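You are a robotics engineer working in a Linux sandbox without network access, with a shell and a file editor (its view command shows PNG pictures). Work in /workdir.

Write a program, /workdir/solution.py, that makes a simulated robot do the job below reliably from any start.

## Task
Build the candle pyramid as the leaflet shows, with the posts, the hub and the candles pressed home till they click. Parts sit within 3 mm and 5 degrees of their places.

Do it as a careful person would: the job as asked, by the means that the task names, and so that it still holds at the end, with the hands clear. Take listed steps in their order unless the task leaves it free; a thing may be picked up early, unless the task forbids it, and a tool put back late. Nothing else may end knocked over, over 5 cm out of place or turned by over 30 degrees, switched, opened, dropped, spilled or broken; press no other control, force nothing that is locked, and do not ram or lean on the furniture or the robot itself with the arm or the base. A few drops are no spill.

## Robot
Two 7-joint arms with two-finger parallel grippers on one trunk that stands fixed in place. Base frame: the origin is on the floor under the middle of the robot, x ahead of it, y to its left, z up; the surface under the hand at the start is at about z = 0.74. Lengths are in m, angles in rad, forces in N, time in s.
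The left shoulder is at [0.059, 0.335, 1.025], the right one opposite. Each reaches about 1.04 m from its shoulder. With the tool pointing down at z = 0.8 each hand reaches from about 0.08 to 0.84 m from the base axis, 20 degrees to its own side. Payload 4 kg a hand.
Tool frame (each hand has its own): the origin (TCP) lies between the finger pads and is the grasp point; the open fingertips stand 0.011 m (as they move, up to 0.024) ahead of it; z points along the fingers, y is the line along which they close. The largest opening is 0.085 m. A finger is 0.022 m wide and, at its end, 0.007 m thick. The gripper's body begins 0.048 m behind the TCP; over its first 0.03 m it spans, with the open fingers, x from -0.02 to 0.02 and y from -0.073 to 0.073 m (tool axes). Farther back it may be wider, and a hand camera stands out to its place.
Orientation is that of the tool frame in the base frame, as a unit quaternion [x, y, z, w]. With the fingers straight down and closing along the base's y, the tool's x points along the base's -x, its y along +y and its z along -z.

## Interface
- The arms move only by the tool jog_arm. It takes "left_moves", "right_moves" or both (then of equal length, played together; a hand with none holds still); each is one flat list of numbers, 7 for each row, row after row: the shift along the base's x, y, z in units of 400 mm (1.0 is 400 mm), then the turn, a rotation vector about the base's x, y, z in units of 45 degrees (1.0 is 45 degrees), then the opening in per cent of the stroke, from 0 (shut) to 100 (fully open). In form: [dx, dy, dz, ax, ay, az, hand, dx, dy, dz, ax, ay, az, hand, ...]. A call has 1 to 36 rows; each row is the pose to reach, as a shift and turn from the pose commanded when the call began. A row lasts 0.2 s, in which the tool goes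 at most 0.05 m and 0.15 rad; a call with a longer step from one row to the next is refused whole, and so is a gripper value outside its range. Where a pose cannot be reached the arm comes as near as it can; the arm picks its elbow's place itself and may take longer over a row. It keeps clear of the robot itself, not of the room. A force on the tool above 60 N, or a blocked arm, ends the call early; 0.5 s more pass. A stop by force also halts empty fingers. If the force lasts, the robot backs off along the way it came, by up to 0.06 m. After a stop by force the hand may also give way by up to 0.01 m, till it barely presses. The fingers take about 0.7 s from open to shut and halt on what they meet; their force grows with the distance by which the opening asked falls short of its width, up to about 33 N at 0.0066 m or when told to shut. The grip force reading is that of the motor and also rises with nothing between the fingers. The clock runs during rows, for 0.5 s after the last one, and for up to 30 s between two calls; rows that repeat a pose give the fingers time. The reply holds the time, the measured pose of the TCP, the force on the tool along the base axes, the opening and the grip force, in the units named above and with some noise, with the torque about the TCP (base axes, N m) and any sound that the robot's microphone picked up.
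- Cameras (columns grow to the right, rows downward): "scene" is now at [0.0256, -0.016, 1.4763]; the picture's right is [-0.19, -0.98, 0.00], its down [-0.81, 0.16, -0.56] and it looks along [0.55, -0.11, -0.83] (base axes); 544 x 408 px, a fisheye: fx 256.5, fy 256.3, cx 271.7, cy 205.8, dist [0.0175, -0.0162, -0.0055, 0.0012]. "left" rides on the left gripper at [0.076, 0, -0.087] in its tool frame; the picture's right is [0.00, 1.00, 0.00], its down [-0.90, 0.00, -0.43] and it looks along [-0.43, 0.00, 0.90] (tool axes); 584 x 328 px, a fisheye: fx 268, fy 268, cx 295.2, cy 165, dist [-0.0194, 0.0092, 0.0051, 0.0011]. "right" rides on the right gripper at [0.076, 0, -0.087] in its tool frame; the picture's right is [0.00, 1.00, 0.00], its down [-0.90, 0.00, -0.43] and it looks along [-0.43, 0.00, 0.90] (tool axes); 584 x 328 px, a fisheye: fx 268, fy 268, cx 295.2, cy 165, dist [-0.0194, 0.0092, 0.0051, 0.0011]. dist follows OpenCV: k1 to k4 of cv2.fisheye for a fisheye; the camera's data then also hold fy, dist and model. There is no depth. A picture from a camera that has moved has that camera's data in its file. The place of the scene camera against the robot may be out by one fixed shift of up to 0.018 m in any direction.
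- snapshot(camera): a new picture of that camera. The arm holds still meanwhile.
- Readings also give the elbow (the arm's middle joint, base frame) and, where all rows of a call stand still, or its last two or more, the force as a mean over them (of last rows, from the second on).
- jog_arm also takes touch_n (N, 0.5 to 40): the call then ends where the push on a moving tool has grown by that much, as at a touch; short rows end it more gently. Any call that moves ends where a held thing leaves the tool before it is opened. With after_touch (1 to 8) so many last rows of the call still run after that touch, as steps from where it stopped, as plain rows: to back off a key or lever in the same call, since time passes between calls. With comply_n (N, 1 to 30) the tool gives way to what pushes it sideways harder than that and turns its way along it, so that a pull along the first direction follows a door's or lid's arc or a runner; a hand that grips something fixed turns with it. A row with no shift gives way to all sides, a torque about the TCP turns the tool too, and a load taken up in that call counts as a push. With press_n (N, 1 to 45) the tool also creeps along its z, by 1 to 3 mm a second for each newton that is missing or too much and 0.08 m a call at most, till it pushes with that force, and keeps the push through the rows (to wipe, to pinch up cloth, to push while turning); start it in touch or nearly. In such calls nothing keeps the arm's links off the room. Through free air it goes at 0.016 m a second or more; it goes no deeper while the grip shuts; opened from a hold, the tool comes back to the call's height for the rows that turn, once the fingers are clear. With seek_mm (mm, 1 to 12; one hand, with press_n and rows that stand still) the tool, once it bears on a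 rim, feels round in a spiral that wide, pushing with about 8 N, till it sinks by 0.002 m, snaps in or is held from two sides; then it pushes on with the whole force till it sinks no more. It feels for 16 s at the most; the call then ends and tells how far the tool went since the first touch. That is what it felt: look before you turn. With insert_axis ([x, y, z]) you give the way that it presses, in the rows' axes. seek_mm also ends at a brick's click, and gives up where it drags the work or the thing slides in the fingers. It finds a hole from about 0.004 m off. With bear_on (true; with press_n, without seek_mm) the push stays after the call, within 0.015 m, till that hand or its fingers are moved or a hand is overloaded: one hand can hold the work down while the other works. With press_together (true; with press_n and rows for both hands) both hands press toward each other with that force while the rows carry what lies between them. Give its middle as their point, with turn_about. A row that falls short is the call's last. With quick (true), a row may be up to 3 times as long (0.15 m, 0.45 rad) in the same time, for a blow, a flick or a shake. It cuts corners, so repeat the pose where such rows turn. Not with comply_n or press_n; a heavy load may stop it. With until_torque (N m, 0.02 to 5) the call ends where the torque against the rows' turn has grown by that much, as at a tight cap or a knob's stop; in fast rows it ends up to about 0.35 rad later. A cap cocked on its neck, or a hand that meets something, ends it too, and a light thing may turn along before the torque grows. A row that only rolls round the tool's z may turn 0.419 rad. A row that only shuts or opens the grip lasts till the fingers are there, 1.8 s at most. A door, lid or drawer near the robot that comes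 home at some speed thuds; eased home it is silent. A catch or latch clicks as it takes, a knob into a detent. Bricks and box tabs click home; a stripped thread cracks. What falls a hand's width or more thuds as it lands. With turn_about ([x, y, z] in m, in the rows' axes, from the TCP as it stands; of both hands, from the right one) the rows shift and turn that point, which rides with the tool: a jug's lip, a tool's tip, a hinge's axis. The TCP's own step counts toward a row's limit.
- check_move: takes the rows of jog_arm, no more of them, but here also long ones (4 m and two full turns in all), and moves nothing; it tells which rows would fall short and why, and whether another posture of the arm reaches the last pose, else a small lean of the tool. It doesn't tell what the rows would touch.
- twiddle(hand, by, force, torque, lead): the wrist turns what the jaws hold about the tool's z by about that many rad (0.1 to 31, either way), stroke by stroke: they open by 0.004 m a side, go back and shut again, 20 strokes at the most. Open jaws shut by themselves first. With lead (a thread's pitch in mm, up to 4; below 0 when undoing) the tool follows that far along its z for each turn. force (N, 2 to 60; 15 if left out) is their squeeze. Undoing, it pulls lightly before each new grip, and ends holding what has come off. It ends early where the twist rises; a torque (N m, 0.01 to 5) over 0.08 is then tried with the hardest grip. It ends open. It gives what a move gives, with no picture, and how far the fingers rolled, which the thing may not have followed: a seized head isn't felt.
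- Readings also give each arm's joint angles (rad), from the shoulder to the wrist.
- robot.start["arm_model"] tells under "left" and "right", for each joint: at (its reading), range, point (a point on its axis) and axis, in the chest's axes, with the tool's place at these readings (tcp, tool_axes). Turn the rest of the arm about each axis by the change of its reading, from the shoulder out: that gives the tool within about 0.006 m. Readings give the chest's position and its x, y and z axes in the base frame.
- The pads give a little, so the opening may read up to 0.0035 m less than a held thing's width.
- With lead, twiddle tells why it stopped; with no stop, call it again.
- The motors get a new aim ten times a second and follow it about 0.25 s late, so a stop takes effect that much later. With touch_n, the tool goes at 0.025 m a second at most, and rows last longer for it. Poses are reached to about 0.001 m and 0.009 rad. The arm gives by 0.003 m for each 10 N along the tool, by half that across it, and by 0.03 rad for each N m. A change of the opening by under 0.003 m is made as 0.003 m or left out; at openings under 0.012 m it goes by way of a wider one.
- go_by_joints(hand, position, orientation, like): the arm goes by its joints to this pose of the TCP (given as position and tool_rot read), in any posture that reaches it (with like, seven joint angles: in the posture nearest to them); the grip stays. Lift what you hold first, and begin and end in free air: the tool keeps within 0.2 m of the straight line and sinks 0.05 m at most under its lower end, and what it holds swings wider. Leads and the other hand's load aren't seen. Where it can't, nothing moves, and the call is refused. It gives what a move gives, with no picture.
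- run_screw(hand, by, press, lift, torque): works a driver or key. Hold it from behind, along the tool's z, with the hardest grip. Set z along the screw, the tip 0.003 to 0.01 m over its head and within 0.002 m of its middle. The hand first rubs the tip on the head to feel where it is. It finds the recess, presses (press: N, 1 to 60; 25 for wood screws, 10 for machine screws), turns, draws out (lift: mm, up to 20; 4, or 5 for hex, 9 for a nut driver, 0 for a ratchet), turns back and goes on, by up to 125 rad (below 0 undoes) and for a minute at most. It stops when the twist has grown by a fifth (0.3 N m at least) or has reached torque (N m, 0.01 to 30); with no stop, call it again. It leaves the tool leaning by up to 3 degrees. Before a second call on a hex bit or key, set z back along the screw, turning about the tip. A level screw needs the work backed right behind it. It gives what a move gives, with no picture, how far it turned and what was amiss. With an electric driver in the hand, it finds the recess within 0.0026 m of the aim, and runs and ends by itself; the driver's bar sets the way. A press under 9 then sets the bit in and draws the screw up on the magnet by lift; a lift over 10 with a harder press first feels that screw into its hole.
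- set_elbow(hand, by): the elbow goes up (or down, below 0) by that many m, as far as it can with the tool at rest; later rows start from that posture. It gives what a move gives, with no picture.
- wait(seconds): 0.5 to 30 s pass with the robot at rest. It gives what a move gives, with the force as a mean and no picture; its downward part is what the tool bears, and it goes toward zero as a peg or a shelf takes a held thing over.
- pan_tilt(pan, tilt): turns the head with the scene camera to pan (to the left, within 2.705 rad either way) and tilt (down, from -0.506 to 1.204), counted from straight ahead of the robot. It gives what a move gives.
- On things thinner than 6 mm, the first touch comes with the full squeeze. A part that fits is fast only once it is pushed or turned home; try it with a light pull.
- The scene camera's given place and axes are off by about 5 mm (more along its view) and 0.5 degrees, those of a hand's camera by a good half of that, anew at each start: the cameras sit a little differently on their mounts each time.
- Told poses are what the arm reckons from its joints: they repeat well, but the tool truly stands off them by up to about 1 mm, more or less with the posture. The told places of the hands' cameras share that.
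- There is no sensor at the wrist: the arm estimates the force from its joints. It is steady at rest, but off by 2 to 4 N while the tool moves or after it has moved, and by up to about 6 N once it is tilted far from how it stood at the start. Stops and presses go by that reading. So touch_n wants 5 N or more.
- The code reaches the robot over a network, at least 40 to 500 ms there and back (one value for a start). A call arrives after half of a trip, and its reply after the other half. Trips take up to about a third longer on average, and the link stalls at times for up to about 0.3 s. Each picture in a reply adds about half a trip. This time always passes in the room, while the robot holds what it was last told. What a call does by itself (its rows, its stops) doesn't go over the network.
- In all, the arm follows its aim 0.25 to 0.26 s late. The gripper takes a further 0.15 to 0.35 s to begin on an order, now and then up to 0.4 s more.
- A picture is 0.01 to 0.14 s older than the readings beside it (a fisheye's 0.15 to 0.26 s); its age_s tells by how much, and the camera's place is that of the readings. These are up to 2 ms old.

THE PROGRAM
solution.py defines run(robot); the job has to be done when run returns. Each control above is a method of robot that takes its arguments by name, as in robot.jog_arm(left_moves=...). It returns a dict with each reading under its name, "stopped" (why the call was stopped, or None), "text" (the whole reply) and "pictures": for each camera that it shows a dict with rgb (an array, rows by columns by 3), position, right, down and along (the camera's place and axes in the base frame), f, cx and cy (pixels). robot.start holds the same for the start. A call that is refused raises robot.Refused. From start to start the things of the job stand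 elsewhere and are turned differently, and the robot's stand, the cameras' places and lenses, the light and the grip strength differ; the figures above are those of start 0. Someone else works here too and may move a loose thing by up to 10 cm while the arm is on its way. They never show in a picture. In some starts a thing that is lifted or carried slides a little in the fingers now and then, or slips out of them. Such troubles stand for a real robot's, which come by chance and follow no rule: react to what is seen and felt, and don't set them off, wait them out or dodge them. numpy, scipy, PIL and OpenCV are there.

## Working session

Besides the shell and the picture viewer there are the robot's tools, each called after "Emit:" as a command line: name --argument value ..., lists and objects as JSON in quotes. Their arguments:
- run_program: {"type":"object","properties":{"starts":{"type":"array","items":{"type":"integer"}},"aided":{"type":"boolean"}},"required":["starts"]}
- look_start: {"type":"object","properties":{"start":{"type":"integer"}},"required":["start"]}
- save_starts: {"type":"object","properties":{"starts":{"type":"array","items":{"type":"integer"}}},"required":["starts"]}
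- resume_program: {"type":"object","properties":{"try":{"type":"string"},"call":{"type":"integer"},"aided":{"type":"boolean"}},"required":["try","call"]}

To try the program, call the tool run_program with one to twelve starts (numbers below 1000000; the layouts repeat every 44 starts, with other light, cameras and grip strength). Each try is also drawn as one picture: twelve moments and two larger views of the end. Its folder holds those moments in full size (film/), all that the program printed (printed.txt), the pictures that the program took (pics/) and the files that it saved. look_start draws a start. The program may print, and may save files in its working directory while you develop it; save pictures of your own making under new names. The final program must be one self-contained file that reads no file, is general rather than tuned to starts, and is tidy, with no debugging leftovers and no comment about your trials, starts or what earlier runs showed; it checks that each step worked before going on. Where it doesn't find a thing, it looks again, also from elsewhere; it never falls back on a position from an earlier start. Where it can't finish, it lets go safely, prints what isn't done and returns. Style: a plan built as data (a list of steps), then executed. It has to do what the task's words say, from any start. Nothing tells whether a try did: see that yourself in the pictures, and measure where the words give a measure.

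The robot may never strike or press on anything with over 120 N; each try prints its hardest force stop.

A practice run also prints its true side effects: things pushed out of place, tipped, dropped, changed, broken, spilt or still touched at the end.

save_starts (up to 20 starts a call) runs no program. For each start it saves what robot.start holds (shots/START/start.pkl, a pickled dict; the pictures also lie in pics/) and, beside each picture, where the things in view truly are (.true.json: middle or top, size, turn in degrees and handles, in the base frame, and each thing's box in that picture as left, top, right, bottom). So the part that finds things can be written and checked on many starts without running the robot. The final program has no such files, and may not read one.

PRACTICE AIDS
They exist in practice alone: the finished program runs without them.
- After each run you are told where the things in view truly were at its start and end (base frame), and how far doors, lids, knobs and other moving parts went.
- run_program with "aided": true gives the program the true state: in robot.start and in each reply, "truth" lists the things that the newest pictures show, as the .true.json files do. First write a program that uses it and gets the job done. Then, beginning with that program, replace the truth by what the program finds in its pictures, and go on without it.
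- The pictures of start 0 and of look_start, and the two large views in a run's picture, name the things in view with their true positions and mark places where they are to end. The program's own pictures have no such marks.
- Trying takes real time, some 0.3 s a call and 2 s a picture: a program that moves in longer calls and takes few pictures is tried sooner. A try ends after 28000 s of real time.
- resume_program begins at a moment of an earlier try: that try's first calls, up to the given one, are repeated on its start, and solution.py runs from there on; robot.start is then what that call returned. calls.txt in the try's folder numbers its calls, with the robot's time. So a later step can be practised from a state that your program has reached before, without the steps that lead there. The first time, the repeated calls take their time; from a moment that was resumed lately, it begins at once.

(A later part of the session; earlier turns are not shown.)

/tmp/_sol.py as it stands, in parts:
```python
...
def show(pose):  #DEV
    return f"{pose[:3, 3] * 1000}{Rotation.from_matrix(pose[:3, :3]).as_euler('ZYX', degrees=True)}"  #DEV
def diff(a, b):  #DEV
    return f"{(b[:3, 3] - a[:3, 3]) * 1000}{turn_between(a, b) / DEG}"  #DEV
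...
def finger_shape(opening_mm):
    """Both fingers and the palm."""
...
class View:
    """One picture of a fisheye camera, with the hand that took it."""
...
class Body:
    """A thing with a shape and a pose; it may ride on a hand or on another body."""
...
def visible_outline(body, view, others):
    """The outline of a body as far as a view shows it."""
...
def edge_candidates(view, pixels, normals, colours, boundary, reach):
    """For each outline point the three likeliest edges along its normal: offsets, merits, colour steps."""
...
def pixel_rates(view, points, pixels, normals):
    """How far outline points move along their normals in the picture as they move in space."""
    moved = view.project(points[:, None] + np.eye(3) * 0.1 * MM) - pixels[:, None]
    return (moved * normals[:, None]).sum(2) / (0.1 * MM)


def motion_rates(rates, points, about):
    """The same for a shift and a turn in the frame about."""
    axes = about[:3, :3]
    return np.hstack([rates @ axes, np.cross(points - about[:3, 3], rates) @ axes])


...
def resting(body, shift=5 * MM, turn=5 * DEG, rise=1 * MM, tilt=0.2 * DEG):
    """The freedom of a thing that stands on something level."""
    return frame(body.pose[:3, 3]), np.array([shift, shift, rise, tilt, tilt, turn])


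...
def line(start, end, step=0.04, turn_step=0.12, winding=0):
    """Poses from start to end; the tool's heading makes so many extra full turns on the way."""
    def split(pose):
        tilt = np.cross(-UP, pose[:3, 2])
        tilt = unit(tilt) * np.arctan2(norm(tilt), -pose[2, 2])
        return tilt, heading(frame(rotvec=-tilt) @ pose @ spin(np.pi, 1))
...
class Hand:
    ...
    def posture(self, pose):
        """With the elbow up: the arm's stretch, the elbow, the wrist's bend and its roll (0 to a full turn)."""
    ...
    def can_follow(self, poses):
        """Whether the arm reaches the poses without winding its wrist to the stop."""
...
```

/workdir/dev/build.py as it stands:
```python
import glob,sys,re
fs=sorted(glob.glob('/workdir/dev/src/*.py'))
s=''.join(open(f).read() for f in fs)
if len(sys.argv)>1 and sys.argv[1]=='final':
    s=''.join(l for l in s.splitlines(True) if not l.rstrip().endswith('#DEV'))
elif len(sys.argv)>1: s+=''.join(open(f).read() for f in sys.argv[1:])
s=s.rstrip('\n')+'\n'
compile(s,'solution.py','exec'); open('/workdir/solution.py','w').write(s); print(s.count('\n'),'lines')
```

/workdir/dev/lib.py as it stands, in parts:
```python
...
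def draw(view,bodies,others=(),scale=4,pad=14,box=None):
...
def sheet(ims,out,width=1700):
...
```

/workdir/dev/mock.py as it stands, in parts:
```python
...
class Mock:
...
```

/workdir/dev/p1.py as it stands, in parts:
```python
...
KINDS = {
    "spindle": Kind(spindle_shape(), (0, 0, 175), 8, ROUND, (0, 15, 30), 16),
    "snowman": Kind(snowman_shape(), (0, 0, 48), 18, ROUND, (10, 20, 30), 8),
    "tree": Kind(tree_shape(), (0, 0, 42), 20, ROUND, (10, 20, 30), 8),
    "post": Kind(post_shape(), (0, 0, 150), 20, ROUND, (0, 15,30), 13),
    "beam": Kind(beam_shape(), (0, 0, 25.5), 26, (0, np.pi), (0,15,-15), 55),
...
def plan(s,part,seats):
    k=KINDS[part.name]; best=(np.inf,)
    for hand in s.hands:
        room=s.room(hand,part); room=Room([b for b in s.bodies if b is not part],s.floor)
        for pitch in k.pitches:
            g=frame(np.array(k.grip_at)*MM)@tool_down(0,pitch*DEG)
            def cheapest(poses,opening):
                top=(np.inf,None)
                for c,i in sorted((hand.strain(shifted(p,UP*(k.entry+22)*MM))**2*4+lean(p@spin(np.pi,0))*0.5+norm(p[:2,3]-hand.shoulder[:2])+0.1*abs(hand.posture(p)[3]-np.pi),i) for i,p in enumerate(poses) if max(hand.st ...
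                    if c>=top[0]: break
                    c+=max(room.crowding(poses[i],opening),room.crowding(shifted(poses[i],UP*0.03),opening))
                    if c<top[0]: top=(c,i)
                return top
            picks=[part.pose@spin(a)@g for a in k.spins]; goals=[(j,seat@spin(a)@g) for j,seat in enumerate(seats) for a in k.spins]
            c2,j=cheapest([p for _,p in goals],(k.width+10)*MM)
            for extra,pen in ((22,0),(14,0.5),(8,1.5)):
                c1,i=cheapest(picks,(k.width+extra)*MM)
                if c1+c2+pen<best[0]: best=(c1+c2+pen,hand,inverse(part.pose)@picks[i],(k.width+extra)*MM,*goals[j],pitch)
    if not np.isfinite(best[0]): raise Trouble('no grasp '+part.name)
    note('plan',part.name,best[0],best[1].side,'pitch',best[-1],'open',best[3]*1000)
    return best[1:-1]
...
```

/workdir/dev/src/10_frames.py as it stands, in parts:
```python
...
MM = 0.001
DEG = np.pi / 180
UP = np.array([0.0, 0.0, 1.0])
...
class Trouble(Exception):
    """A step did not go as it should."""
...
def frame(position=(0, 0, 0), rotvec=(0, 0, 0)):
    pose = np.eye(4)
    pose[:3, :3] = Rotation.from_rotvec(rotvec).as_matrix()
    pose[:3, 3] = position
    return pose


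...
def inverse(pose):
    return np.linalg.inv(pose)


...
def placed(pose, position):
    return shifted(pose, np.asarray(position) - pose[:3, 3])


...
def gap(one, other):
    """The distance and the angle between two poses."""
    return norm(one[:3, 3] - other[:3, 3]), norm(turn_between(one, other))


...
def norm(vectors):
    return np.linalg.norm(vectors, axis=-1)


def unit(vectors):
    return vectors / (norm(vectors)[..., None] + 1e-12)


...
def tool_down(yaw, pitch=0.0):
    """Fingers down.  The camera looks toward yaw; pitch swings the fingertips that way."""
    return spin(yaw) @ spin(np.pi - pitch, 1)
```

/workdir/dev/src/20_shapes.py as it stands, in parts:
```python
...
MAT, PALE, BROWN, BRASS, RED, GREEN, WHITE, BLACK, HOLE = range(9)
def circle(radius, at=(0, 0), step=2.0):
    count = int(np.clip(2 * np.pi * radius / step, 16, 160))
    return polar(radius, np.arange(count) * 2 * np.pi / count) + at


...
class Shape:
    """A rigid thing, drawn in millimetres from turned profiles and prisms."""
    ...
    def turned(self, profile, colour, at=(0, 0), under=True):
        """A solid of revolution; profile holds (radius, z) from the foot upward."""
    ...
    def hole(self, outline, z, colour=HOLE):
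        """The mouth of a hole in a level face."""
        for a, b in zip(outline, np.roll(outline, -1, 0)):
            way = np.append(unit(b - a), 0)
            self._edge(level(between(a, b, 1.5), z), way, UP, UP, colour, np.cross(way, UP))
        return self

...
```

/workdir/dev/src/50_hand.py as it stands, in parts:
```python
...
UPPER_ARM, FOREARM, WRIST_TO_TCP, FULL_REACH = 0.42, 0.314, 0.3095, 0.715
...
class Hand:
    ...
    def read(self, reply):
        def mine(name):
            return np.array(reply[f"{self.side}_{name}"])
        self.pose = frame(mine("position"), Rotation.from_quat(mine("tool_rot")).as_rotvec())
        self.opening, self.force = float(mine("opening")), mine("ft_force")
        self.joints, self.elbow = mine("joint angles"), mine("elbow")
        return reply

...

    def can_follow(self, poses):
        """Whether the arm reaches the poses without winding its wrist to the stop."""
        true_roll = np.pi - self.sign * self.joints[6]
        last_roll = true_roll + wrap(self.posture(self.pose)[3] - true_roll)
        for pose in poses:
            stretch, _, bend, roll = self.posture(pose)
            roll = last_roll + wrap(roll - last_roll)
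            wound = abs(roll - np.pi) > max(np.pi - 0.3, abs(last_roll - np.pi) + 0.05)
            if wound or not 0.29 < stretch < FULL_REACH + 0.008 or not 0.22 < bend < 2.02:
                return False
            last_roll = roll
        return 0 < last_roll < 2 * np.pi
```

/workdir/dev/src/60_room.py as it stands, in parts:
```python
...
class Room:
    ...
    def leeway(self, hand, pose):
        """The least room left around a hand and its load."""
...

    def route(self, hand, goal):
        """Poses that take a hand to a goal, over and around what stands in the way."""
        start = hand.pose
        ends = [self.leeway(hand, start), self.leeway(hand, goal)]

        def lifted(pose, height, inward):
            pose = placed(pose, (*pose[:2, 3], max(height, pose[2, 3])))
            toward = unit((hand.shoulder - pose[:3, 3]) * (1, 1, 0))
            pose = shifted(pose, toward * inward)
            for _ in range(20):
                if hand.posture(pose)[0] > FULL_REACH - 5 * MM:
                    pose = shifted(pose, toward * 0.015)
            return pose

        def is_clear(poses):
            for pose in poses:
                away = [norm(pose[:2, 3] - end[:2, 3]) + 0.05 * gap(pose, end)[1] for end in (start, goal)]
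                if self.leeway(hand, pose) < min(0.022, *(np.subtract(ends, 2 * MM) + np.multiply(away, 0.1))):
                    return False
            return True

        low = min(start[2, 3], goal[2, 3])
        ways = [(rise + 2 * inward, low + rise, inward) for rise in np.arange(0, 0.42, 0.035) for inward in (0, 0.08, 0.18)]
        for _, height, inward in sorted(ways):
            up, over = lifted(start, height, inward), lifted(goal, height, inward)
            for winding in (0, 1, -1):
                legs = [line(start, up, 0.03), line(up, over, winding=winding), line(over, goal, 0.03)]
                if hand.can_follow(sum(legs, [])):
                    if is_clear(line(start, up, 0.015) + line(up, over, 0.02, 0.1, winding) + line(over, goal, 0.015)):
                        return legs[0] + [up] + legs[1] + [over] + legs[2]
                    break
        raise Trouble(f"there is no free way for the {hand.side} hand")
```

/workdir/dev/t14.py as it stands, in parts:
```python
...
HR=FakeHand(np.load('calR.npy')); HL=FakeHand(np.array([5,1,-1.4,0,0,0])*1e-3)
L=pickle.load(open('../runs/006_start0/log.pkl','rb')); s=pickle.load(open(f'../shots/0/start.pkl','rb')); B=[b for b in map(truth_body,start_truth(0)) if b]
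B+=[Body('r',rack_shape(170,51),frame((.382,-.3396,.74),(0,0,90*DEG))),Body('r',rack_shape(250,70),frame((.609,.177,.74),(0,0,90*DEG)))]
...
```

```bash
cd /workdir/dev; cat > why.py <<'E'
import mock,sys,os,io,contextlib,traceback,numpy as np
def explain():
    tb=sys.exc_info()[2]
    while tb.tb_next: tb=tb.tb_next
    L=tb.tb_frame.f_locals; G=tb.tb_frame.f_globals; h=L['hand']; r=L['self']; print(L['ends'],G['show'](h.pose),G['show'](L['goal']),h.joints)
    for _,ht,inw in sorted(L['ways'])[:16:3]:
        up,over=L['lifted'](L['start'],ht,inw),L['lifted'](L['goal'],ht,inw); line=G['line']
        for w in (0,1,-1):
            P=line(L['start'],up,.03)+line(up,over,.04,.2,w)+line(over,L['goal'])
            Q=np.array([[h.posture(p)[i] for i in (0,2,3)] for p in P]); ro=np.unwrap(Q[:,2])
            if 0<ro[-1]<6.3: print(round(ht,2),inw,w,h.can_follow(P),(Q[:,0].max()*1000).round(),Q[:,1].min().round(2),Q[:,1].max().round(2),ro.min().round(2),ro.max().round(2),[round(r.leeway(h,p)*1000) for p in P])
if __name__=='__main__':
    os.chdir('/tmp/mock'); m=mock.Mock(0); o=io.StringIO()
    try:
        with contextlib.redirect_stdout(o): m.G['run'](m)
    except Exception: explain()
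E
python3 why.py
```

```text
[np.float64(0.013555608401070143), np.float64(0.01772547978840249)] [ 597.6 -143.   866. ][-90.  30. 180.] [438.6  16.1 835.6][ 15.  30. 180.] [-0.2  0.5 -0.9  1.4  0.4  1.4 -1.3]
0.84 0 0 True 663.0 0.98 1.66 1.89 2.8 [14, 0, -8, -19, -10, -3, 1, -12, -12, 8, 8, 31, 29, 23, 18, 18]
0.94 0 0 True 683.0 1.02 1.9 1.77 2.8 [14, 16, 16, 3, -7, -1, 10, 28, 45, 39, 34, 29, 34, 50, 50, 50, 50, 50, 50, 18]
1.01 0 0 False 705.0 1.03 2.1 1.66 2.8 [15, 16, 16, 19, 50, 37, 32, 26, 42, 50, 50, 50, 50, 50, 50, 50, 50, 50, 50, 50, 50, 50, 50, 18]
0.91 0.08 0 True 663.0 0.96 1.66 1.92 2.82 [10, 23, 37, 33, 42, 46, 45, 39, 50, 50, 41, 50, 50, 50, 50, 50, 50, 48, 26, 18]
1.12 0 0 False 698.0 1.03 2.23 1.5 2.8 [14, 16, 16, 18, 50, 50, 50, 50, 50, 50, 50, 50, 50, 50, 50, 50, 50, 50, 50, 50, 50, 50, 50, 50, 50, 50, 50, 50, 50, 50, 18]
1.01 0.08 0 True 663.0 1.0 1.85 1.77 2.8 [8, 12, 16, 24, 47, 50, 50, 50, 50, 50, 50, 50, 50, 50, 50, 50, 50, 50, 50, 50, 50, 50, 50, 50, 18]
```

```bash
cd /workdir/dev; python3 - <<'E'
p='src/60_room.py'; s=open(p).read()
i=s.index('    def route(')
s=s[:i]+'''    def route(self, hand, goal):
        """Poses that take a hand to a goal, over and around what stands in the way."""
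        start = hand.pose
        ends = [(end, self.leeway(hand, end) - 2 * MM) for end in (start, goal)]

        def is_clear(poses):
            for pose in poses[2::3] + poses[1::3] + poses[::3]:
                allowed = [room + 0.1 * norm(pose[:2, 3] - end[:2, 3]) + 0.005 * gap(pose, end)[1] for end, room in ends]
                if self.leeway(hand, pose) < min(0.022, *allowed):
                    return False
            return True

        def exits(end):
            inward, tilt = unit((hand.shoulder - end[:3, 3]) * (1, 1, 0)), np.cross(-UP, end[:3, 2])
            sideways = [0 * UP, -unit(end[:3, 2] * (1, 1, 0)) * 0.06, inward * 0.07, inward * 0.17]
            poses = [frame(end[:3, 3] + aside + UP * rise, -tilt * upright) @ placed(end, 0 * UP)
                     for rise in (0, 0.04, 0.09, 0.15, 0.22, 0.3) for aside in sideways for upright in (0, 0.7)]
            return [pose for pose in poses if hand.reaches(pose) or gap(pose, end)[0] < MM]

        ups, overs = exits(start), exits(goal)
        can_leave = lru_cache(None)(lambda i: is_clear(line(start, ups[i], 0.012)))
        can_enter = lru_cache(None)(lambda j: is_clear(line(overs[j], goal, 0.012)))
        lengths = [(norm(np.diff([p[:3, 3] for p in (start, up, over, goal)], axis=0)) @ (1, 1.3, 1), i, j)
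                   for i, up in enumerate(ups) for j, over in enumerate(overs)]
        for _, i, j in sorted(lengths):
            if can_leave(i) and can_enter(j):
                up, over = ups[i], overs[j]
                for winding in (0, 1, -1):
                    way = line(start, up, 0.03) + [up] + line(up, over, winding=winding) + [over] + line(over, goal, 0.03)
                    if hand.can_follow(way):
                        if is_clear(line(up, over, 0.02, 0.1, winding)):
                            return way
                        break
        raise Trouble(f"there is no free way for the {hand.side} hand")


'''
open(p,'w').write(s)
p='src/50_hand.py'; s=open(p).read()
i=s.index('    def can_follow(')
s=s[:i]+'''    def reaches(self, pose):
        stretch, _, bend, _ = self.posture(pose)
        return 0.29 < stretch < FULL_REACH + 8 * MM and 0.22 < bend < 2.02

    def can_follow(self, poses):
        """Whether the arm reaches the poses without winding its wrist to the stop."""
        true_roll = np.pi - self.sign * self.joints[6]
        rolls = np.unwrap([true_roll] + [self.posture(pose)[3] for pose in [self.pose] + poses])[1:]
        wound = np.abs(rolls - np.pi)
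        return wound.max() < max(np.pi - 0.3, wound[0] + 0.05) and wound[-1] < np.pi and all(map(self.reaches, poses))


'''
open(p,'w').write(s)
E
python3 build.py p1.py; time python3 mock.py 0 2>&1 | grep -v " mv " | grep -E "plan|turn|Error|Trouble|line" | head -60
```

```text
980 lines
[56] plan spindle 2.39 left pitch 30 open 30.00
[113] plan tree 2.79 right pitch 30 open 42.00
[148] turn -117.80 0.00
[165] plan tree 2.61 right pitch 30 open 42.00
[201] plan snowman 2.55 right pitch 30 open 40.00
[235] plan post 1.78 left pitch 15 open 42.00
[277] plan post 3.06 right pitch 30 open 42.00
[331] plan beam 1.88 right pitch 0 open 48.00
[367] plan candle 1.76 left pitch 15 open 36.00
[417] plan candle 2.08 left pitch 15 open 36.00
[467] plan candle 7.99 right pitch 15 open 36.00
[516] plan candle 7.66 right pitch 0 open 36.00
[552] plan hub 1.55 right pitch 0 open 39.00
[589] turn 60.00 0.07
  File "/workdir/dev/mock.py", line 26, in <module>
  File "/workdir/solution.py", line 935, in run
  File "/workdir/solution.py", line 980, in go
  File "/workdir/solution.py", line 901, in place
  File "/workdir/solution.py", line 885, in pick
    k=KINDS[part.name]; hand,grasp,opening,j,goal=plan(s,part,seats); s.use(hand); hand.grip=opening
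  File "/workdir/solution.py", line 880, in plan
    if not np.isfinite(best[0]): raise Trouble('no grasp '+part.name)
<run_path>.Trouble: no grasp vane
real	0m33.371s
user	0m31.340s
sys	0m0.252s
```

```bash
cd /workdir/dev; python3 - <<'E'
p='p1.py'; s=open(p).read()
s=s.replace("for pitch in k.pitches:\n            g=frame(np.array(k.grip_at)*MM)@tool_down(0,pitch*DEG)","for flip,pitch in [(f,p) for f in ((0,np.pi) if part.name=='vane' else (0,)) for p in k.pitches]:\n            g=frame(np.array(k.grip_at)*MM)@tool_down(flip,pitch*DEG)").replace("if c1+c2+pen<best[0]: best=(c1+c2+pen,","if c1+c2+pen+flip/4<best[0]: best=(c1+c2+pen+flip/4,")
open(p,'w').write(s)
E
python3 build.py p1.py; time python3 mock.py 0 2>&1 | grep -v " mv " | grep -E "plan|turn|Error|Trouble|line" | tail -12
```

```text
980 lines
[516] plan candle 7.66 right pitch 0 open 36.00
[552] plan hub 1.55 right pitch 0 open 39.00
[589] plan vane 2.90 right pitch 0 open 34.00
[589] plan vane 2.90 right pitch 0 open 34.00
[622] plan vane 3.77 right pitch -12 open 20.00
[622] plan vane 3.77 right pitch -12 open 20.00
[656] plan vane 2.81 right pitch 0 open 26.00
[656] plan vane 2.81 right pitch 0 open 26.00
[689] plan vane 3.10 right pitch 24 open 26.00
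[689] plan vane 3.10 right pitch 24 open 26.00
[726] turn 60.00 0.07
[739] plan vane 10.09 right pitch 24 open 26.00
real	0m44.163s
user	0m42.173s
sys	0m0.305s
```

Emit:
run_program --starts '[0]' --aided true

```text
start 0: the program crashed; ended at 321 s after 147 calls; force stops 0; side effects: none; picture: runs/009_start0/film.png
truly, at the start (base frame, m): pyramid base middle [0.598, -0.113, 0.759], turned -82.0 degrees; stage spindle middle [0.772, 0.177, 0.841], turned -163.0 degrees; snowman middle [0.412, 0.009, 0.771], turned -18.0 degrees; fir tree middle [0.424, 0.243, 0.77], turned 26.0 degrees; fir tree middle [0.382, 0.122, 0.77], turned -101.0 degrees; cross beam middle [0.351, -0.116, 0.746], turned 88.0 degrees; wooden vane middle [0.411, -0.267, 0.759], turned 114.0 degrees; wooden vane middle [0.391, -0.516, 0.747], turned -86.0 degrees; wooden vane middle [0.423, -0.4, 0.764], turned 0.0 degrees; wooden vane middle [0.48, -0.531, 0.747], turned -70.0 degrees; wooden vane middle [0.618, -0.307, 0.747], turned -131.0 degrees; wooden vane middle [0.683, -0.462, 0.747], turned -140.0 degrees; turned post middle [0.61, 0.27, 0.827], turned -90.0 degrees; turned post middle [0.61, 0.215, 0.827], turned -90.0 degrees; vane hub middle [0.513, 0.103, 0.758], turned 173.0 degrees; red candle middle [0.498, 0.35, 0.781], turned -94.0 degrees
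truly, at the end (base frame, m): pyramid base middle [0.598, -0.113, 0.759], turned -82.0 degrees; stage spindle middle [0.593, -0.109, 0.849], turned -124.0 degrees; snowman middle [0.57, -0.094, 0.804], turned 117.0 degrees; fir tree middle [0.634, -0.259, 0.749], turned 84.0 degrees; fir tree middle [0.544, -0.089, 0.773], turned 168.0 degrees; cross beam middle [0.351, -0.116, 0.746], turned 88.0 degrees; wooden vane middle [0.411, -0.267, 0.759], turned 114.0 degrees; wooden vane middle [0.391, -0.516, 0.747], turned -86.0 degrees; wooden vane middle [0.423, -0.4, 0.764], turned 0.0 degrees; wooden vane middle [0.48, -0.531, 0.747], turned -70.0 degrees; wooden vane middle [0.618, -0.307, 0.747], turned -131.0 degrees; wooden vane middle [0.683, -0.462, 0.747], turned -140.0 degrees; turned post middle [0.588, -0.045, 0.834], turned -52.0 degrees; vane hub middle [0.513, 0.103, 0.758], turned 173.0 degrees; red candle middle [0.49, 0.219, 0.781], turned -94.0 degrees; spindle holder middle [0.61, 0.175, 0.749], turned -90.0 degrees
 [-0.2  0.1 11.4][0.1 0.1 0. ] w 19.60 F [-0.1 -0.3  1.1] {'touch_n': 6} stopped in row 11 (left hand): the force on the tool changed by as much as was asked; the commanded pose now lies on the row's line, as far along as the tool got stopped in row 11 (left hand): the force on the tool changed by as much as was asked; the commanded pose now lies on the row's line, as far along as the tool got
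[311] TOUCH post [-0.5  0.2  3.4][0.1 0.1 0. ]
[312]    mv l 6 [587.5 -43.4 902.2] err [ 1.1 -0.8 -1.3][-0.3  0.1 -0.2] w 19.60 F [ 2.6 -2.2  8.5] {'press_n': 10, 'insert_axis': [0, 0, -1]}  heard: snap
[312] PRESS 10 [ 0.3 -1.4  2.1][-0.3  0.2 -0. ]
[314]    mv l 6 [587.6 -43.4 902.1] err [ 0.1  0.  -0.1][-0.2 -0.3  0. ] w 19.90 F [-0.2 -0.5 19.5] {'press_n': 20, 'insert_axis': [0, 0, -1]} 
[314] PRESS 20 [ 1.1 -2.   2. ][-0.5 -0.  -0. ]
[316]    mv l 6 [587.6 -43.6 897.2] err [ 0.  -0.2 -4.9][-0.4 -0.3  0.1] w 19.60 F [-1.6 -1.2 26.2] {'press_n': 30, 'insert_axis': [0, 0, -1]} 
[316] PRESS 30 [ 1.7 -3.2 -2.8][-0.9 -0.3 -0. ]
[318]    mv l 6 [588.3 -44.7 866.1] err [  0.7  -1.1 -31.1][0.1 0.3 0.1] w 18.10 F [-1.6  0.9 27.6] {'press_n': 45, 'insert_axis': [0, 0, -1]} 
[318] PRESS 45 [  1.7  -4.2 -33.9][-0.8 -0.  -0. ]
[319]    mv l 2 [588.3 -44.6 866. ] err [ 0.   0.1 -0.1][0. 0. 0.] w 30.40 F [0.8 0.3 0.4]  
[321]    mv l 5 [586.  -42.4 907. ] err [ -2.3   2.2 -19. ][ 1.  -0.1  0. ] w 30.40 F [-0.6 -1.4  0.4]  
Traceback (most recent call last):
  File "solution.py", line 935, in run
    try: go(robot)
         ~~^^^^^^^
  File "solution.py", line 970, in go
    for p in s.named('post'): place(s,p,base,seats,True,flat)
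                              ~~~~~^^^^^^^^^^^^^^^^^^^^^^^^^^
  File "solution.py", line 922, in place
    hand.glide(shifted(hand.pose,UP*0.06)); hand.look(); dev_state('after '+part.name); note('TRUTH',truth(part.name)[:3],'model',show(part.pose))
    ~~~~~~~~~~^^^^^^^^^^^^^^^^^^^^^^^^^^^^
  File "solution.py", line 703, in glide
    self.follow(line(self.pose, pose, step), **options)
    ~~~~~~~~~~~^^^^^^^^^^^^^^^^^^^^^^^^^^^^^^^^^^^^^^^^
  File "solution.py", line 700, in follow
    raise Trouble(f"the {self.side} hand did not get there ({stopped or 'out of reach'})")
<run_path>.Trouble: the left hand did not get there (out of reach)
```

```bash
cd /workdir; grep -v " mv " runs/009_start0/printed.txt | cut -c1-260 | head -70; grep -E "heard|touch_n': 6" runs/009_start0/printed.txt | cut -c1-170
```

```text
[4] view 0 10 0
[8] view -60 0 0
[11] view 0 0 0
[17] view 0 0 0
[21] view 0 10 0
[26] cal base [0.5 1.1 0. ][-0.  -0.3  0.5] sup 0.75 0.62 2360 sd [0.  0.  0.  0.1 0.1 0.2]
[26] mount [ 4.4 -0.8  1.5][-0.3  0.   0.1]
[36] view 0 0 0
[40] view 0 0 0
[44] view 0 0 0
[48] view 0 0 0
[52] view 0 0 0
[57] cal base [-0.3 -1.  -0. ][-0.  -0.1 -0.5] sup 0.74 0.59 2351 sd [0.  0.  0.  0.1 0.1 0.2]
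[57] mount [-3.4 -3.8 -2.9][-0.4  0.1  0.1]
[57] plan spindle 2.39 left pitch 30 open 30.00
[78] pre spindle [-0.4  1.   2.7][-0.4 -0.3 -1.3] sup 0.61 0.35 480 sd [0.2 0.2 0.4 0.2 0.2 0.5]
[90] host base [-1.1  2.7 -0.4][0.  0.  0.4] sup 0.70 0.57 203 sd [0.2 0.2 0.2 0.  0.  0.2]
[90] held spindle [-0.4  0.1  1.4][0.1 0.2 0.1] sup 0.54 0.31 432 sd [0.6 0.1 0.5 0.2 0.3 0.3]
[92] host base [-0.  -1.3 -0.3][0.  0.  0.2] sup 0.72 0.56 215 sd [0.2 0.2 0.2 0.  0.  0.1]
[92] held spindle [ 0.2  0.  -0.3][-0.3 -0.2 -0. ] sup 0.59 0.31 434 sd [0.5 0.1 0.5 0.2 0.2 0.3]
[98] TOUCH spindle [0.2 0.2 2.4][-0.1  0.2 -0. ]
[101] TRUTH [([0.597, -0.113, 0.85], 158.0, 0, [0.748, 0.951])] model [ 596.7 -111.5  749.3][157.6   0.3  -0.1]
[101] view -15 0 0
[113] view -90 0 0
[115] spindle [ 1.7 -0.1  2.3][ 0.2 -0.1 35.8] 0.73
[122] turn -43.44 0.00
[139] TRUTH [([0.598, -0.113, 0.85], 115.0, 1, [0.747, 0.952])] [ 598.4 -111.6  751.6][150.    0.4  -0.4]
[139] plan tree 2.79 right pitch 30 open 42.00
[151] pre tree [-1.8 -0.4  0.9][-0.1  0.  -0. ] sup 0.62 0.45 123 sd [0.7 0.1 0.6 0.2 0.2 0. ]
[175] host spindle [-0.6 -1.4 -0.3][ 0.6  0.9 -3. ] sup 0.59 0.32 318 sd [0.2 0.2 0.2 0.2 0.1 0.3]
[175] held tree [ 0.2 -1.9 -0.3][-1.6  0.1 -0. ] sup 0.60 0.29 121 sd [0.5 0.1 0.6 0.3 1.  0.4]
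[177] host spindle [-0.6 -1.   0.2][-1.2  0.6 -0.4] sup 0.63 0.37 272 sd [0.2 0.3 0.2 0.2 0.2 0.3]
[177] held tree [-0.3 -1.   0.6][-1.1  0.2 -0. ] sup 0.57 0.30 119 sd [0.5 0.1 0.6 0.3 1.1 0.4]
[181] TOUCH tree [ 0.  -0.3  6.8][-0.3 -0.2  0. ]
[184] TRUTH [([0.592, -0.171, 0.779], -110.0, 118, [0.753, 0.805]), ([0.382, 0.122, 0.77], -101.0, 0, [0.74, 0.8])] model [ 595.7 -143.8  773.8][89.7  0.5  0.9]
[184] plan tree 2.63 right pitch 30 open 42.00
[200] pre tree [-1.   1.4  0.4][ 0. -0.  0.] sup 0.67 0.56 122 sd [0.5 0.5 0.6 0.2 0.2 0. ]
[212] host spindle [-0.1  1.5  0.3][ 3.1 -0.2  0.3] sup 0.62 0.37 270 sd [0.3 0.1 0.2 0.1 0.2 0.3]
[212] held tree [-0.9  0.5  0.1][0.4 0.8 0. ] sup 0.56 0.29 123 sd [0.5 0.1 0.7 0.3 1.1 0.4]
[214] host spindle [-0.3  0.5  0.1][ 0.4 -0.4  1.1] sup 0.69 0.45 230 sd [0.3 0.1 0.2 0.1 0.3 0.3]
[214] held tree [-0.9  0.4  0.4][0.6 1.  0. ] sup 0.54 0.28 121 sd [0.5 0.1 0.6 0.3 1.2 0.4]
[218] TOUCH tree [0.3 0.4 5.5][-0.2  0.1  0. ]
[221] TRUTH [([0.591, -0.17, 0.78], -113.0, 121, [0.753, 0.808]), ([0.551, -0.074, 0.779], -161.0, 119, [0.75, 0.808])] model [571.5 -97.2 774.8][11.7 -0.2  2.9]
[221] turn 121.95 0.09
[245] TRUTH [([0.601, -0.115, 0.849], -123.0, 3, [0.746, 0.953])] [ 596.8 -111.9  751.9][-90.   -1.8  -2.2]
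[245] plan snowman 2.63 right pitch 30 open 40.00
[251] pre snowman [1.1 0.8 0.7][-0.1  0.   0. ] sup 0.76 0.55 148 sd [0.6 0.2 0.4 0.2 0.2 0. ]
[268] host spindle [-0.4 -0.5  0.3][ 2.7  0.4 -3.3] sup 0.61 0.38 231 sd [0.2 0.3 0.2 0.2 0.2 0.3]
[268] held snowman [ 0.3 -0.5 -0.2][-0.6 -1.4  0. ] sup 0.67 0.27 128 sd [0.5 0.1 0.6 0.3 0.7 0.4]
[269] host spindle [-0.2  0.6  0.3][ 1.   0.1 -0.8] sup 0.66 0.43 193 sd [0.2 0.3 0.2 0.3 0.2 0.3]
[269] held snowman [0.6 0.  0.2][-0.1 -0.3 -0. ] sup 0.75 0.30 127 sd [0.5 0.1 0.6 0.3 0.7 0.4]
[274] TOUCH snowman [-1.1  0.7 -0. ][ 0.2  0.2 -0. ]
[277] TRUTH [([0.57, -0.094, 0.804], 117.0, 3, [0.772, 0.836])] model [572.3 -95.8 776.2][135.   -3.3   0.5]
[277] plan post 1.78 left pitch 15 open 42.00
[291] pre post [1.4 3.2 1.9][ 0.5 -0.4 -0. ] sup 0.72 0.24 181 sd [0.6 0.9 0.7 0.4 0.2 0. ]
[304] host base [ 1.3 -1.2  0.2][-0.   0.  -0.1] sup 0.73 0.60 412 sd [0.1 0.1 0.2 0.  0.  0.1]
[304] held post [-1.9 -2.1  0.5][-0.2  0.7  0.1] sup 0.79 0.40 180 sd [0.6 0.1 0.6 0.1 0.3 0.5]
[305] host base [-0.2  0.2  0.2][-0.   0.   0.1] sup 0.74 0.60 396 sd [0.1 0.1 0.1 0.  0.  0.1]
[305] held post [0.2 0.4 0.1][0.1 0.  0. ] sup 0.77 0.40 176 sd [0.6 0.1 0.6 0.1 0.3 0.5]
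[311] TOUCH post [-0.5  0.2  3.4][0.1 0.1 0. ]
[312] PRESS 10 [ 0.3 -1.4  2.1][-0.3  0.2 -0. ]
[314] PRESS 20 [ 1.1 -2.   2. ][-0.5 -0.  -0. ]
[316] PRESS 30 [ 1.7 -3.2 -2.8][-0.9 -0.3 -0. ]
[318] PRESS 45 [  1.7  -4.2 -33.9][-0.8 -0.  -0. ]
Traceback (most recent call last):
  File "solution.py", line 935, in run
[98]    mv l 14 [ 596.7 -111.8  925.5] err [ 0.8  0.3 10.4][-0.1  0.2  0. ] w 8.00 F [ 0.8 -0.4  0.1] {'touch_n': 6} stopped in row 13 (left hand): the force on the tool 
[181]    mv r 10 [ 596.2 -142.5  822.3] err [-0.1 -0.1 14.8][-0.3 -0.2  0. ] w 20.70 F [-0.6 -0.6  1. ] {'touch_n': 6} stopped in row 6 (right hand): the force on the too
[218]    mv r 10 [572.6 -99.  821.8] err [ 0.4  0.6 13.5][-0.2  0.1  0. ] w 20.30 F [1.4 2.  3.2] {'touch_n': 6} stopped in row 6 (right hand): the force on the tool chan
[274]    mv r 10 [574.2 -97.1 824. ] err [-0.9  0.5  8. ][0.2 0.2 0. ] w 17.30 F [0.1 1.5 4. ] {'touch_n': 6} stopped in row 9 (right hand): the force on the tool changed
[311]    mv l 13 [586.4 -42.6 903.5] err [-0.2  0.1 11.4][0.1 0.1 0. ] w 19.60 F [-0.1 -0.3  1.1] {'touch_n': 6} stopped in row 11 (left hand): the force on the tool chan
[312]    mv l 6 [587.5 -43.4 902.2] err [ 1.1 -0.8 -1.3][-0.3  0.1 -0.2] w 19.60 F [ 2.6 -2.2  8.5] {'press_n': 10, 'insert_axis': [0, 0, -1]}  heard: snap
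```

```bash
cd /workdir/dev; tail -8 ../runs/009_start0/calls.txt | cut -c1-420; cat > logs.py <<'E'
from lib import *
import glob
def shape_of(name,cache={}):
    if name not in cache:
        f=globals().get(name.replace(' ','_')+'_shape'); cache[name]=(KINDS[name].shape if 'KINDS' in globals() and name in KINDS else f() if f and name!='rack' else None)
    return cache[name]
def load(run):
    d=run if os.path.isdir(str(run)) else glob.glob(f'/workdir/runs/{int(run):03d}_*')[0]
    L=pickle.load(open(d+'/log.pkl','rb'))
    for p in L:
        if p['rgb'].ndim<3: p['rgb']=cv2.imdecode(p['rgb'],1)
    return L
class H:
    def __init__(s,m): s.mount_error=m
def view_of(p,hand=None):
    v=View(p,hand or H(p.get('mount',np.eye(4))),Body('f',finger_shape(round(p['opening']/MM)),p['tool']) if 'tool' in p else None); v.pic=p; return v
def bodies_of(p): return [Body(n,shape_of(n),P) for n,P in p.get('bodies',[]) if shape_of(n)]
if __name__=='__main__':
    # logs.py run scale idx[:name|:full] ...
    L=load(sys.argv[1]); ims=[]
    if len(sys.argv)==2: print([(i,p['hand'][0],p['tag']) for i,p in enumerate(L)]); sys.exit()
    for a in sys.argv[3:]:
        i,*n=a.split(':'); p=L[int(i)]; v=view_of(p); B=bodies_of(p); sc=float(sys.argv[2])
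        if n and n[0]=='raw': box=[int(x) for x in n[1].split(',')] if len(n)>1 else (0,0,584,328); im=cv2.resize(p['rgb'][box[1]:box[3],box[0]:box[2],::-1],None,fx=sc,fy=sc,interpolation=cv2.INTER_CUBIC)
        else: im=draw(v,[b for b in B if not n or n[0]=='all' or b.name in n[0].split(',')],B,scale=sc,box=[int(x) for x in n[1].split(',')] if len(n)>1 else None if n else (0,0,584,328))
        cv2.putText(im,f"{i} {p['tag']}",(3,12),0,0.45,(0,255,255),1); ims.append(im)
    sheet(ims,'/workdir/v/a.png',1760)
E
python3 logs.py 9; python3 logs.py 9 2.2 12:spindle 14:spindle 15:spindle 19:spindle,tree  
```

```text
140 307.7 s jog_arm
141 310.6 s jog_arm
142 312.4 s jog_arm
143 314.2 s jog_arm
144 316.0 s jog_arm
145 317.8 s jog_arm
146 319.4 s jog_arm
147 321.0 s jog_arm
[(0, 'l', ''), (1, 'l', ''), (2, 'l', ''), (3, 'l', ''), (4, 'l', 'cal base'), (5, 'r', ''), (6, 'r', ''), (7, 'r', ''), (8, 'r', ''), (9, 'r', 'cal base'), (10, 'l', 'pre spindle'), (11, 'l', 'held spindle'), (12, 'l', 'held spindle'), (13, 'l', 'after spindle'), (14, 'l', ''), (15, 'l', ''), (16, 'r', ''), (17, 'r', 'pre tree'), (18, 'r', 'held tree'), (19, 'r', 'held tree'), (20, 'r', 'after tree'), (21, 'r', 'pre tree'), (22, 'r', 'held tree'), (23, 'r', 'held tree'), (24, 'r', 'after tree'), (25, 'r', ''), (26, 'r', 'pre snowman'), (27, 'r', 'held snowman'), (28, 'r', 'held snowman'), (29, 'r', 'after snowman'), (30, 'l', 'pre post'), (31, 'l', 'held post'), (32, 'l', 'held post')]
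```

View /workdir/v/a.png

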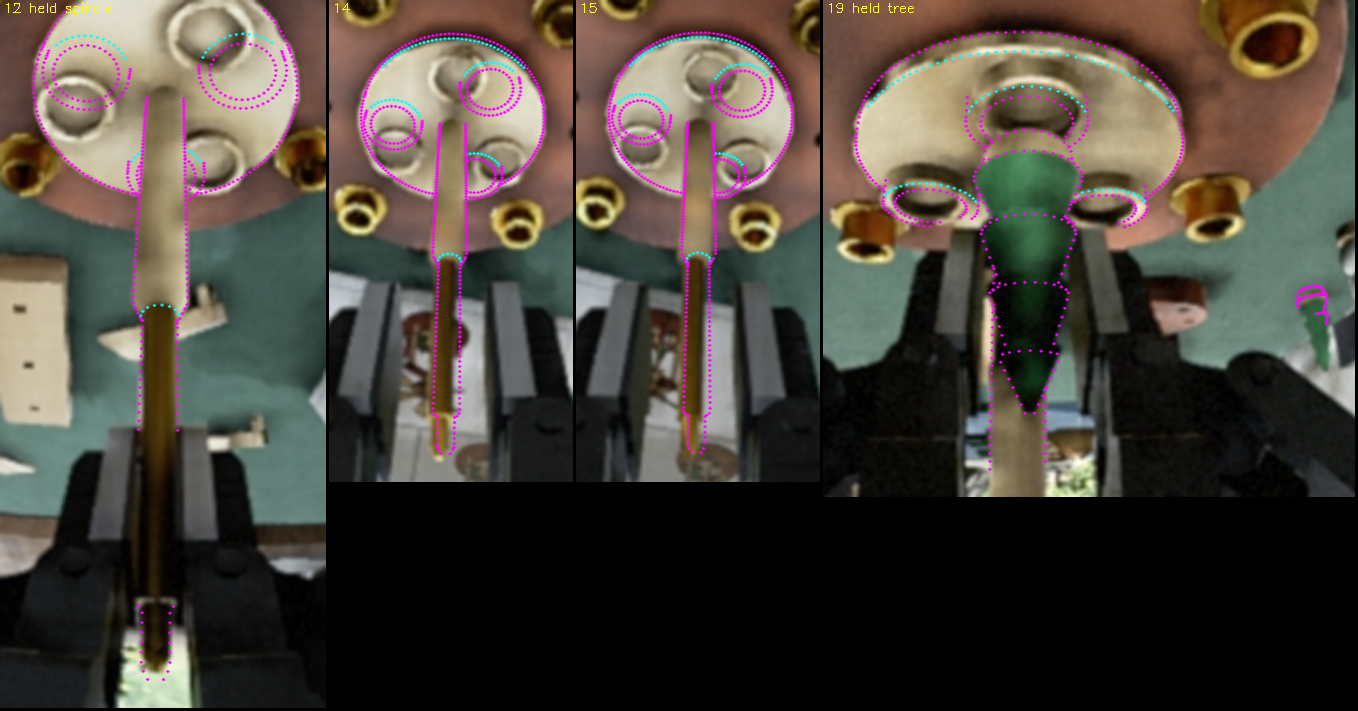

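```bash
cd /workdir/dev; cat > joint.py <<'E'
from logs import *
import inspect
def jointfit(make,free,groups,hands=(),params=None,rounds=6,reach=3,colours=None,quiet=False):
    """groups: (body, views, freedom fn, others). Gauss-Newton on shape parameters, poses and mounts."""
    par={k:p.default for k,p in inspect.signature(make).parameters.items()}; par.update(params or {}); free=list(par) if free is None else free
    hands=list(hands); nf=len(free); n=nf+6*len(groups)+6*len(hands); tot=np.zeros(n); abouts=[g[2](g[0]) for g in groups]
    prior=np.concatenate([np.full(nf,3.)]+[a[1] for a in abouts]+[np.array([4*MM]*3+[.4*DEG]*3)]*len(hands))
    for it in range(rounds):
        sh=make(**par); alts=[make(**{**par,k:par[k]+0.3}) for k in free]; Js=[];Os=[];Ms=[];Vs=[]
        for gi,(b,views,fr,others) in enumerate(groups):
            b.shape=sh; about=abouts[gi][0]; o=nf+6*gi
            for v in views:
                oth=others(v) if callable(others) else others
                P,px,nm,col,bd=visible_outline(b,v,oth)
                if colours is not None: k=np.isin(col,colours); P,px,nm,col,bd=P[k],px[k],nm[k],col[k],bd[k]
                if len(P)<3: continue
                rt=pixel_rates(v,P,px,nm); J=np.zeros((len(P),n)); J[:,o:o+6]=motion_rates(rt,P,about); ok=np.ones(len(P),bool)
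                if v.hand in hands: h=nf+6*len(groups)+6*hands.index(v.hand); J[:,h:h+6]=-motion_rates(rt,P,v.pose)
                for k,a in enumerate(alts):
                    P2,px2,nm2,_,_=visible_outline(Body('',a,b.pose),v,[])
                    d,j=cKDTree(np.c_[P2,nm2*0.002]).query(np.c_[P,nm*0.002]); ok&=d<0.0022
                    J[:,k]=((px2[j]-px)*(nm+nm2[j])/2).sum(1)/0.3
                off,mer,_=edge_candidates(v,px,nm,col,bd,reach); Js.append(J[ok]);Os.append(off[ok]);Ms.append(mer[ok]);Vs.append(np.full(ok.sum(),len(Vs)))
        J,off,mer=np.vstack(Js)*prior,np.vstack(Os),np.vstack(Ms); d=np.zeros(n)
        for wd in np.geomspace(max(0.7,reach/2*0.7**it),0.6,6):
            ms=off-(J@d)[:,None]; lk=mer*np.exp(-0.5*(ms/wd)**2); t=lk.sum(1)+1e-9; w=t/(t+0.15); r=(lk*ms).sum(1)/t
            Hs=J.T@(J*w[:,None])+np.eye(n); d+=np.linalg.solve(Hs,J.T@(w*r)-tot-d)
        d[:nf]=np.clip(d[:nf],-.5,.5); tot+=d; d=d*prior
        for k,x in zip(free,d): par[k]+=float(x)
        for gi,g in enumerate(groups):
            m=d[nf+6*gi:][:6]; A=abouts[gi][0]; g[0].pose=A@frame(m[:3],m[3:])@inverse(A)@g[0].pose
        for hi,h in enumerate(hands):
            m=d[nf+6*len(groups)+6*hi:][:6]; h.mount_error=h.mount_error@frame(m[:3],m[3:])
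    sd=np.sqrt(np.diag(np.linalg.inv(Hs)))*prior
    print(', '.join(f'{k}={par[k]:.2f}({s:.2f})' for k,s in zip(free,sd)),'| w',w.mean().round(2),'rms',np.sqrt((w*r*r).sum()/w.sum()).round(2))
    for g in groups: g[0].shape=make(**par)
    if not quiet:
        for h in hands: print('  mount',diff(np.eye(4),h.mount_error))
        for g in groups[:6]: print('  pose',show(g[0].pose))
    return par
E
cat > t18.py <<'E'
from joint import *
def base2(R=100,top=24,z1=18,R2=99,z2=22,R3=96,cx=46.,cy=63.5,fl=15,flh=25.3,cup=10.6,cuph=38,inner=7.5,ph=5.2,px=68.5,mid=3.9):
    shape = Shape(4).turned([(R, 0), (R, z1), (R2, z2),(R3,top)], BROWN)
    shape.step = 2
    shape.hole(circle(mid), top)
    for at in [(px,0),(-px,0)]: shape.hole(circle(ph, at), top)
    for at in [(cx,cy),(-cx,cy),(cx,-cy),(-cx,-cy)]:
        shape.turned([(fl, top), (fl, flh), (cup, flh), (cup, cuph)], BRASS, at, under=False)
        shape.hole(circle(inner, at), cuph)
    return shape
L5,L6,L7,L9=load(5),load(6),load(7),load(9)
mR=lambda:H(frame(np.array([-3,-3.5,-1])*MM)); mL=lambda:H(frame(np.array([4.5,0,0])*MM))
fr=lambda b:resting(b,rise=.01*MM,tilt=.01*DEG)
mk=lambda:Body('base',base2(),frame((0.5978,-0.113,0.74),(0,0,97.8*DEG)))
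for name,pics,hs in (('6R',L6[:10]+L7[12:14],mR),('5R',L5[:6],mR),('9R',L9[5:10],mR),('5L',L5[6:12],mL),('9L',L9[:5],mL)):
    h=hs(); print(name); jointfit(base2,['cx','cy','px','R','top','cuph'],[(mk(),[view_of(p,h) for p in pics],fr,[])],[h],reach=4)
hr,hl=mR(),mL(); V=[view_of(p,hr if p['hand']=='right' else hl) for p in L6[:10]+L7[12:14]+L5+L9[:10]]
print('all'); par=jointfit(base2,None,[(mk(),V,fr,[])],[hr,hl],reach=4,rounds=8)
print('holes');jointfit(base2,['cx','cy','px','top','cuph','inner','ph','mid'],[(mk(),V,fr,[])],[hr,hl],params=par,colours=[HOLE])
E
python3 t18.py
```

```text
6R
cx=46.57(0.04), cy=63.83(0.04), px=68.79(0.08), R=100.67(0.06), top=24.03(0.06), cuph=37.89(0.05) | w 0.54 rms 0.52
  mount [-2.49 -2.15 -2.84][-0.06 -0.13  0.03]
  pose [ 597.63 -113.01  739.99][97.78  0.   -0.01]
5R
cx=46.37(0.11), cy=63.67(0.14), px=68.60(0.18), R=101.48(0.15), top=26.57(0.37), cuph=40.08(0.29) | w 0.67 rms 0.4
  mount [-3.54  0.47 -4.35][ 0.53  0.2  -0.25]
  pose [ 597.47 -113.16  740.  ][98.21 -0.   -0.  ]
9R
cx=46.57(0.08), cy=63.85(0.09), px=68.97(0.15), R=101.10(0.14), top=24.78(0.21), cuph=38.39(0.16) | w 0.61 rms 0.44
  mount [-3.85 -2.71 -4.06][-0.16  0.17 -0.3 ]
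  pose [ 597.65 -112.8   740.  ][98.21  0.   -0.  ]
5L
cx=46.47(0.10), cy=63.67(0.13), px=68.83(0.13), R=101.56(0.28), top=26.45(0.47), cuph=40.05(0.47) | w 0.61 rms 0.54
  mount [ 4.34  1.65 -0.29][0.1  0.12 0.15]
  pose [ 597.98 -112.21  740.  ][98.23  0.   -0.  ]
9L
cx=46.74(0.07), cy=63.99(0.10), px=69.09(0.16), R=101.30(0.14), top=24.59(0.21), cuph=38.23(0.14) | w 0.63 rms 0.45
  mount [4.76 0.67 0.15][ 0.07 -0.06  0.18]
  pose [ 597.88 -111.86  740.  ][98.16  0.   -0.  ]
all
R=99.90(0.06), top=23.86(0.07), z1=16.56(0.13), R2=95.69(0.23), z2=23.04(0.26), R3=93.95(0.49), cx=45.96(0.03), cy=62.99(0.03), fl=14.46(0.02), flh=26.55(0.07), cup=10.60(0.02), cuph=37.44(0.05), inner=7.26(0.02), ph=5.06(0.03), px=67.97(0.05), mid=3.94(0.04) | w 0.58 rms 0.51
  mount [-2.62 -2.19  0.14][ 0.05 -0.06 -0.03]
  mount [ 5.9  -0.02  4.28][-0.01 -0.35  0.4 ]
  pose [ 597.76 -112.62  740.  ][97.85  0.   -0.01]
holes
cx=45.89(0.05), cy=62.91(0.06), px=67.95(0.07), top=24.09(0.09), cuph=37.31(0.08), inner=7.28(0.02), ph=5.06(0.03), mid=3.94(0.04) | w 0.71 rms 0.51
  mount [-2.54 -1.64 -0.03][ 0.16 -0.09  0.06]
  mount [5.96 0.37 4.1 ][ 0.06 -0.36  0.44]
  pose [ 597.73 -112.61  740.  ][97.79 -0.   -0.01]
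```

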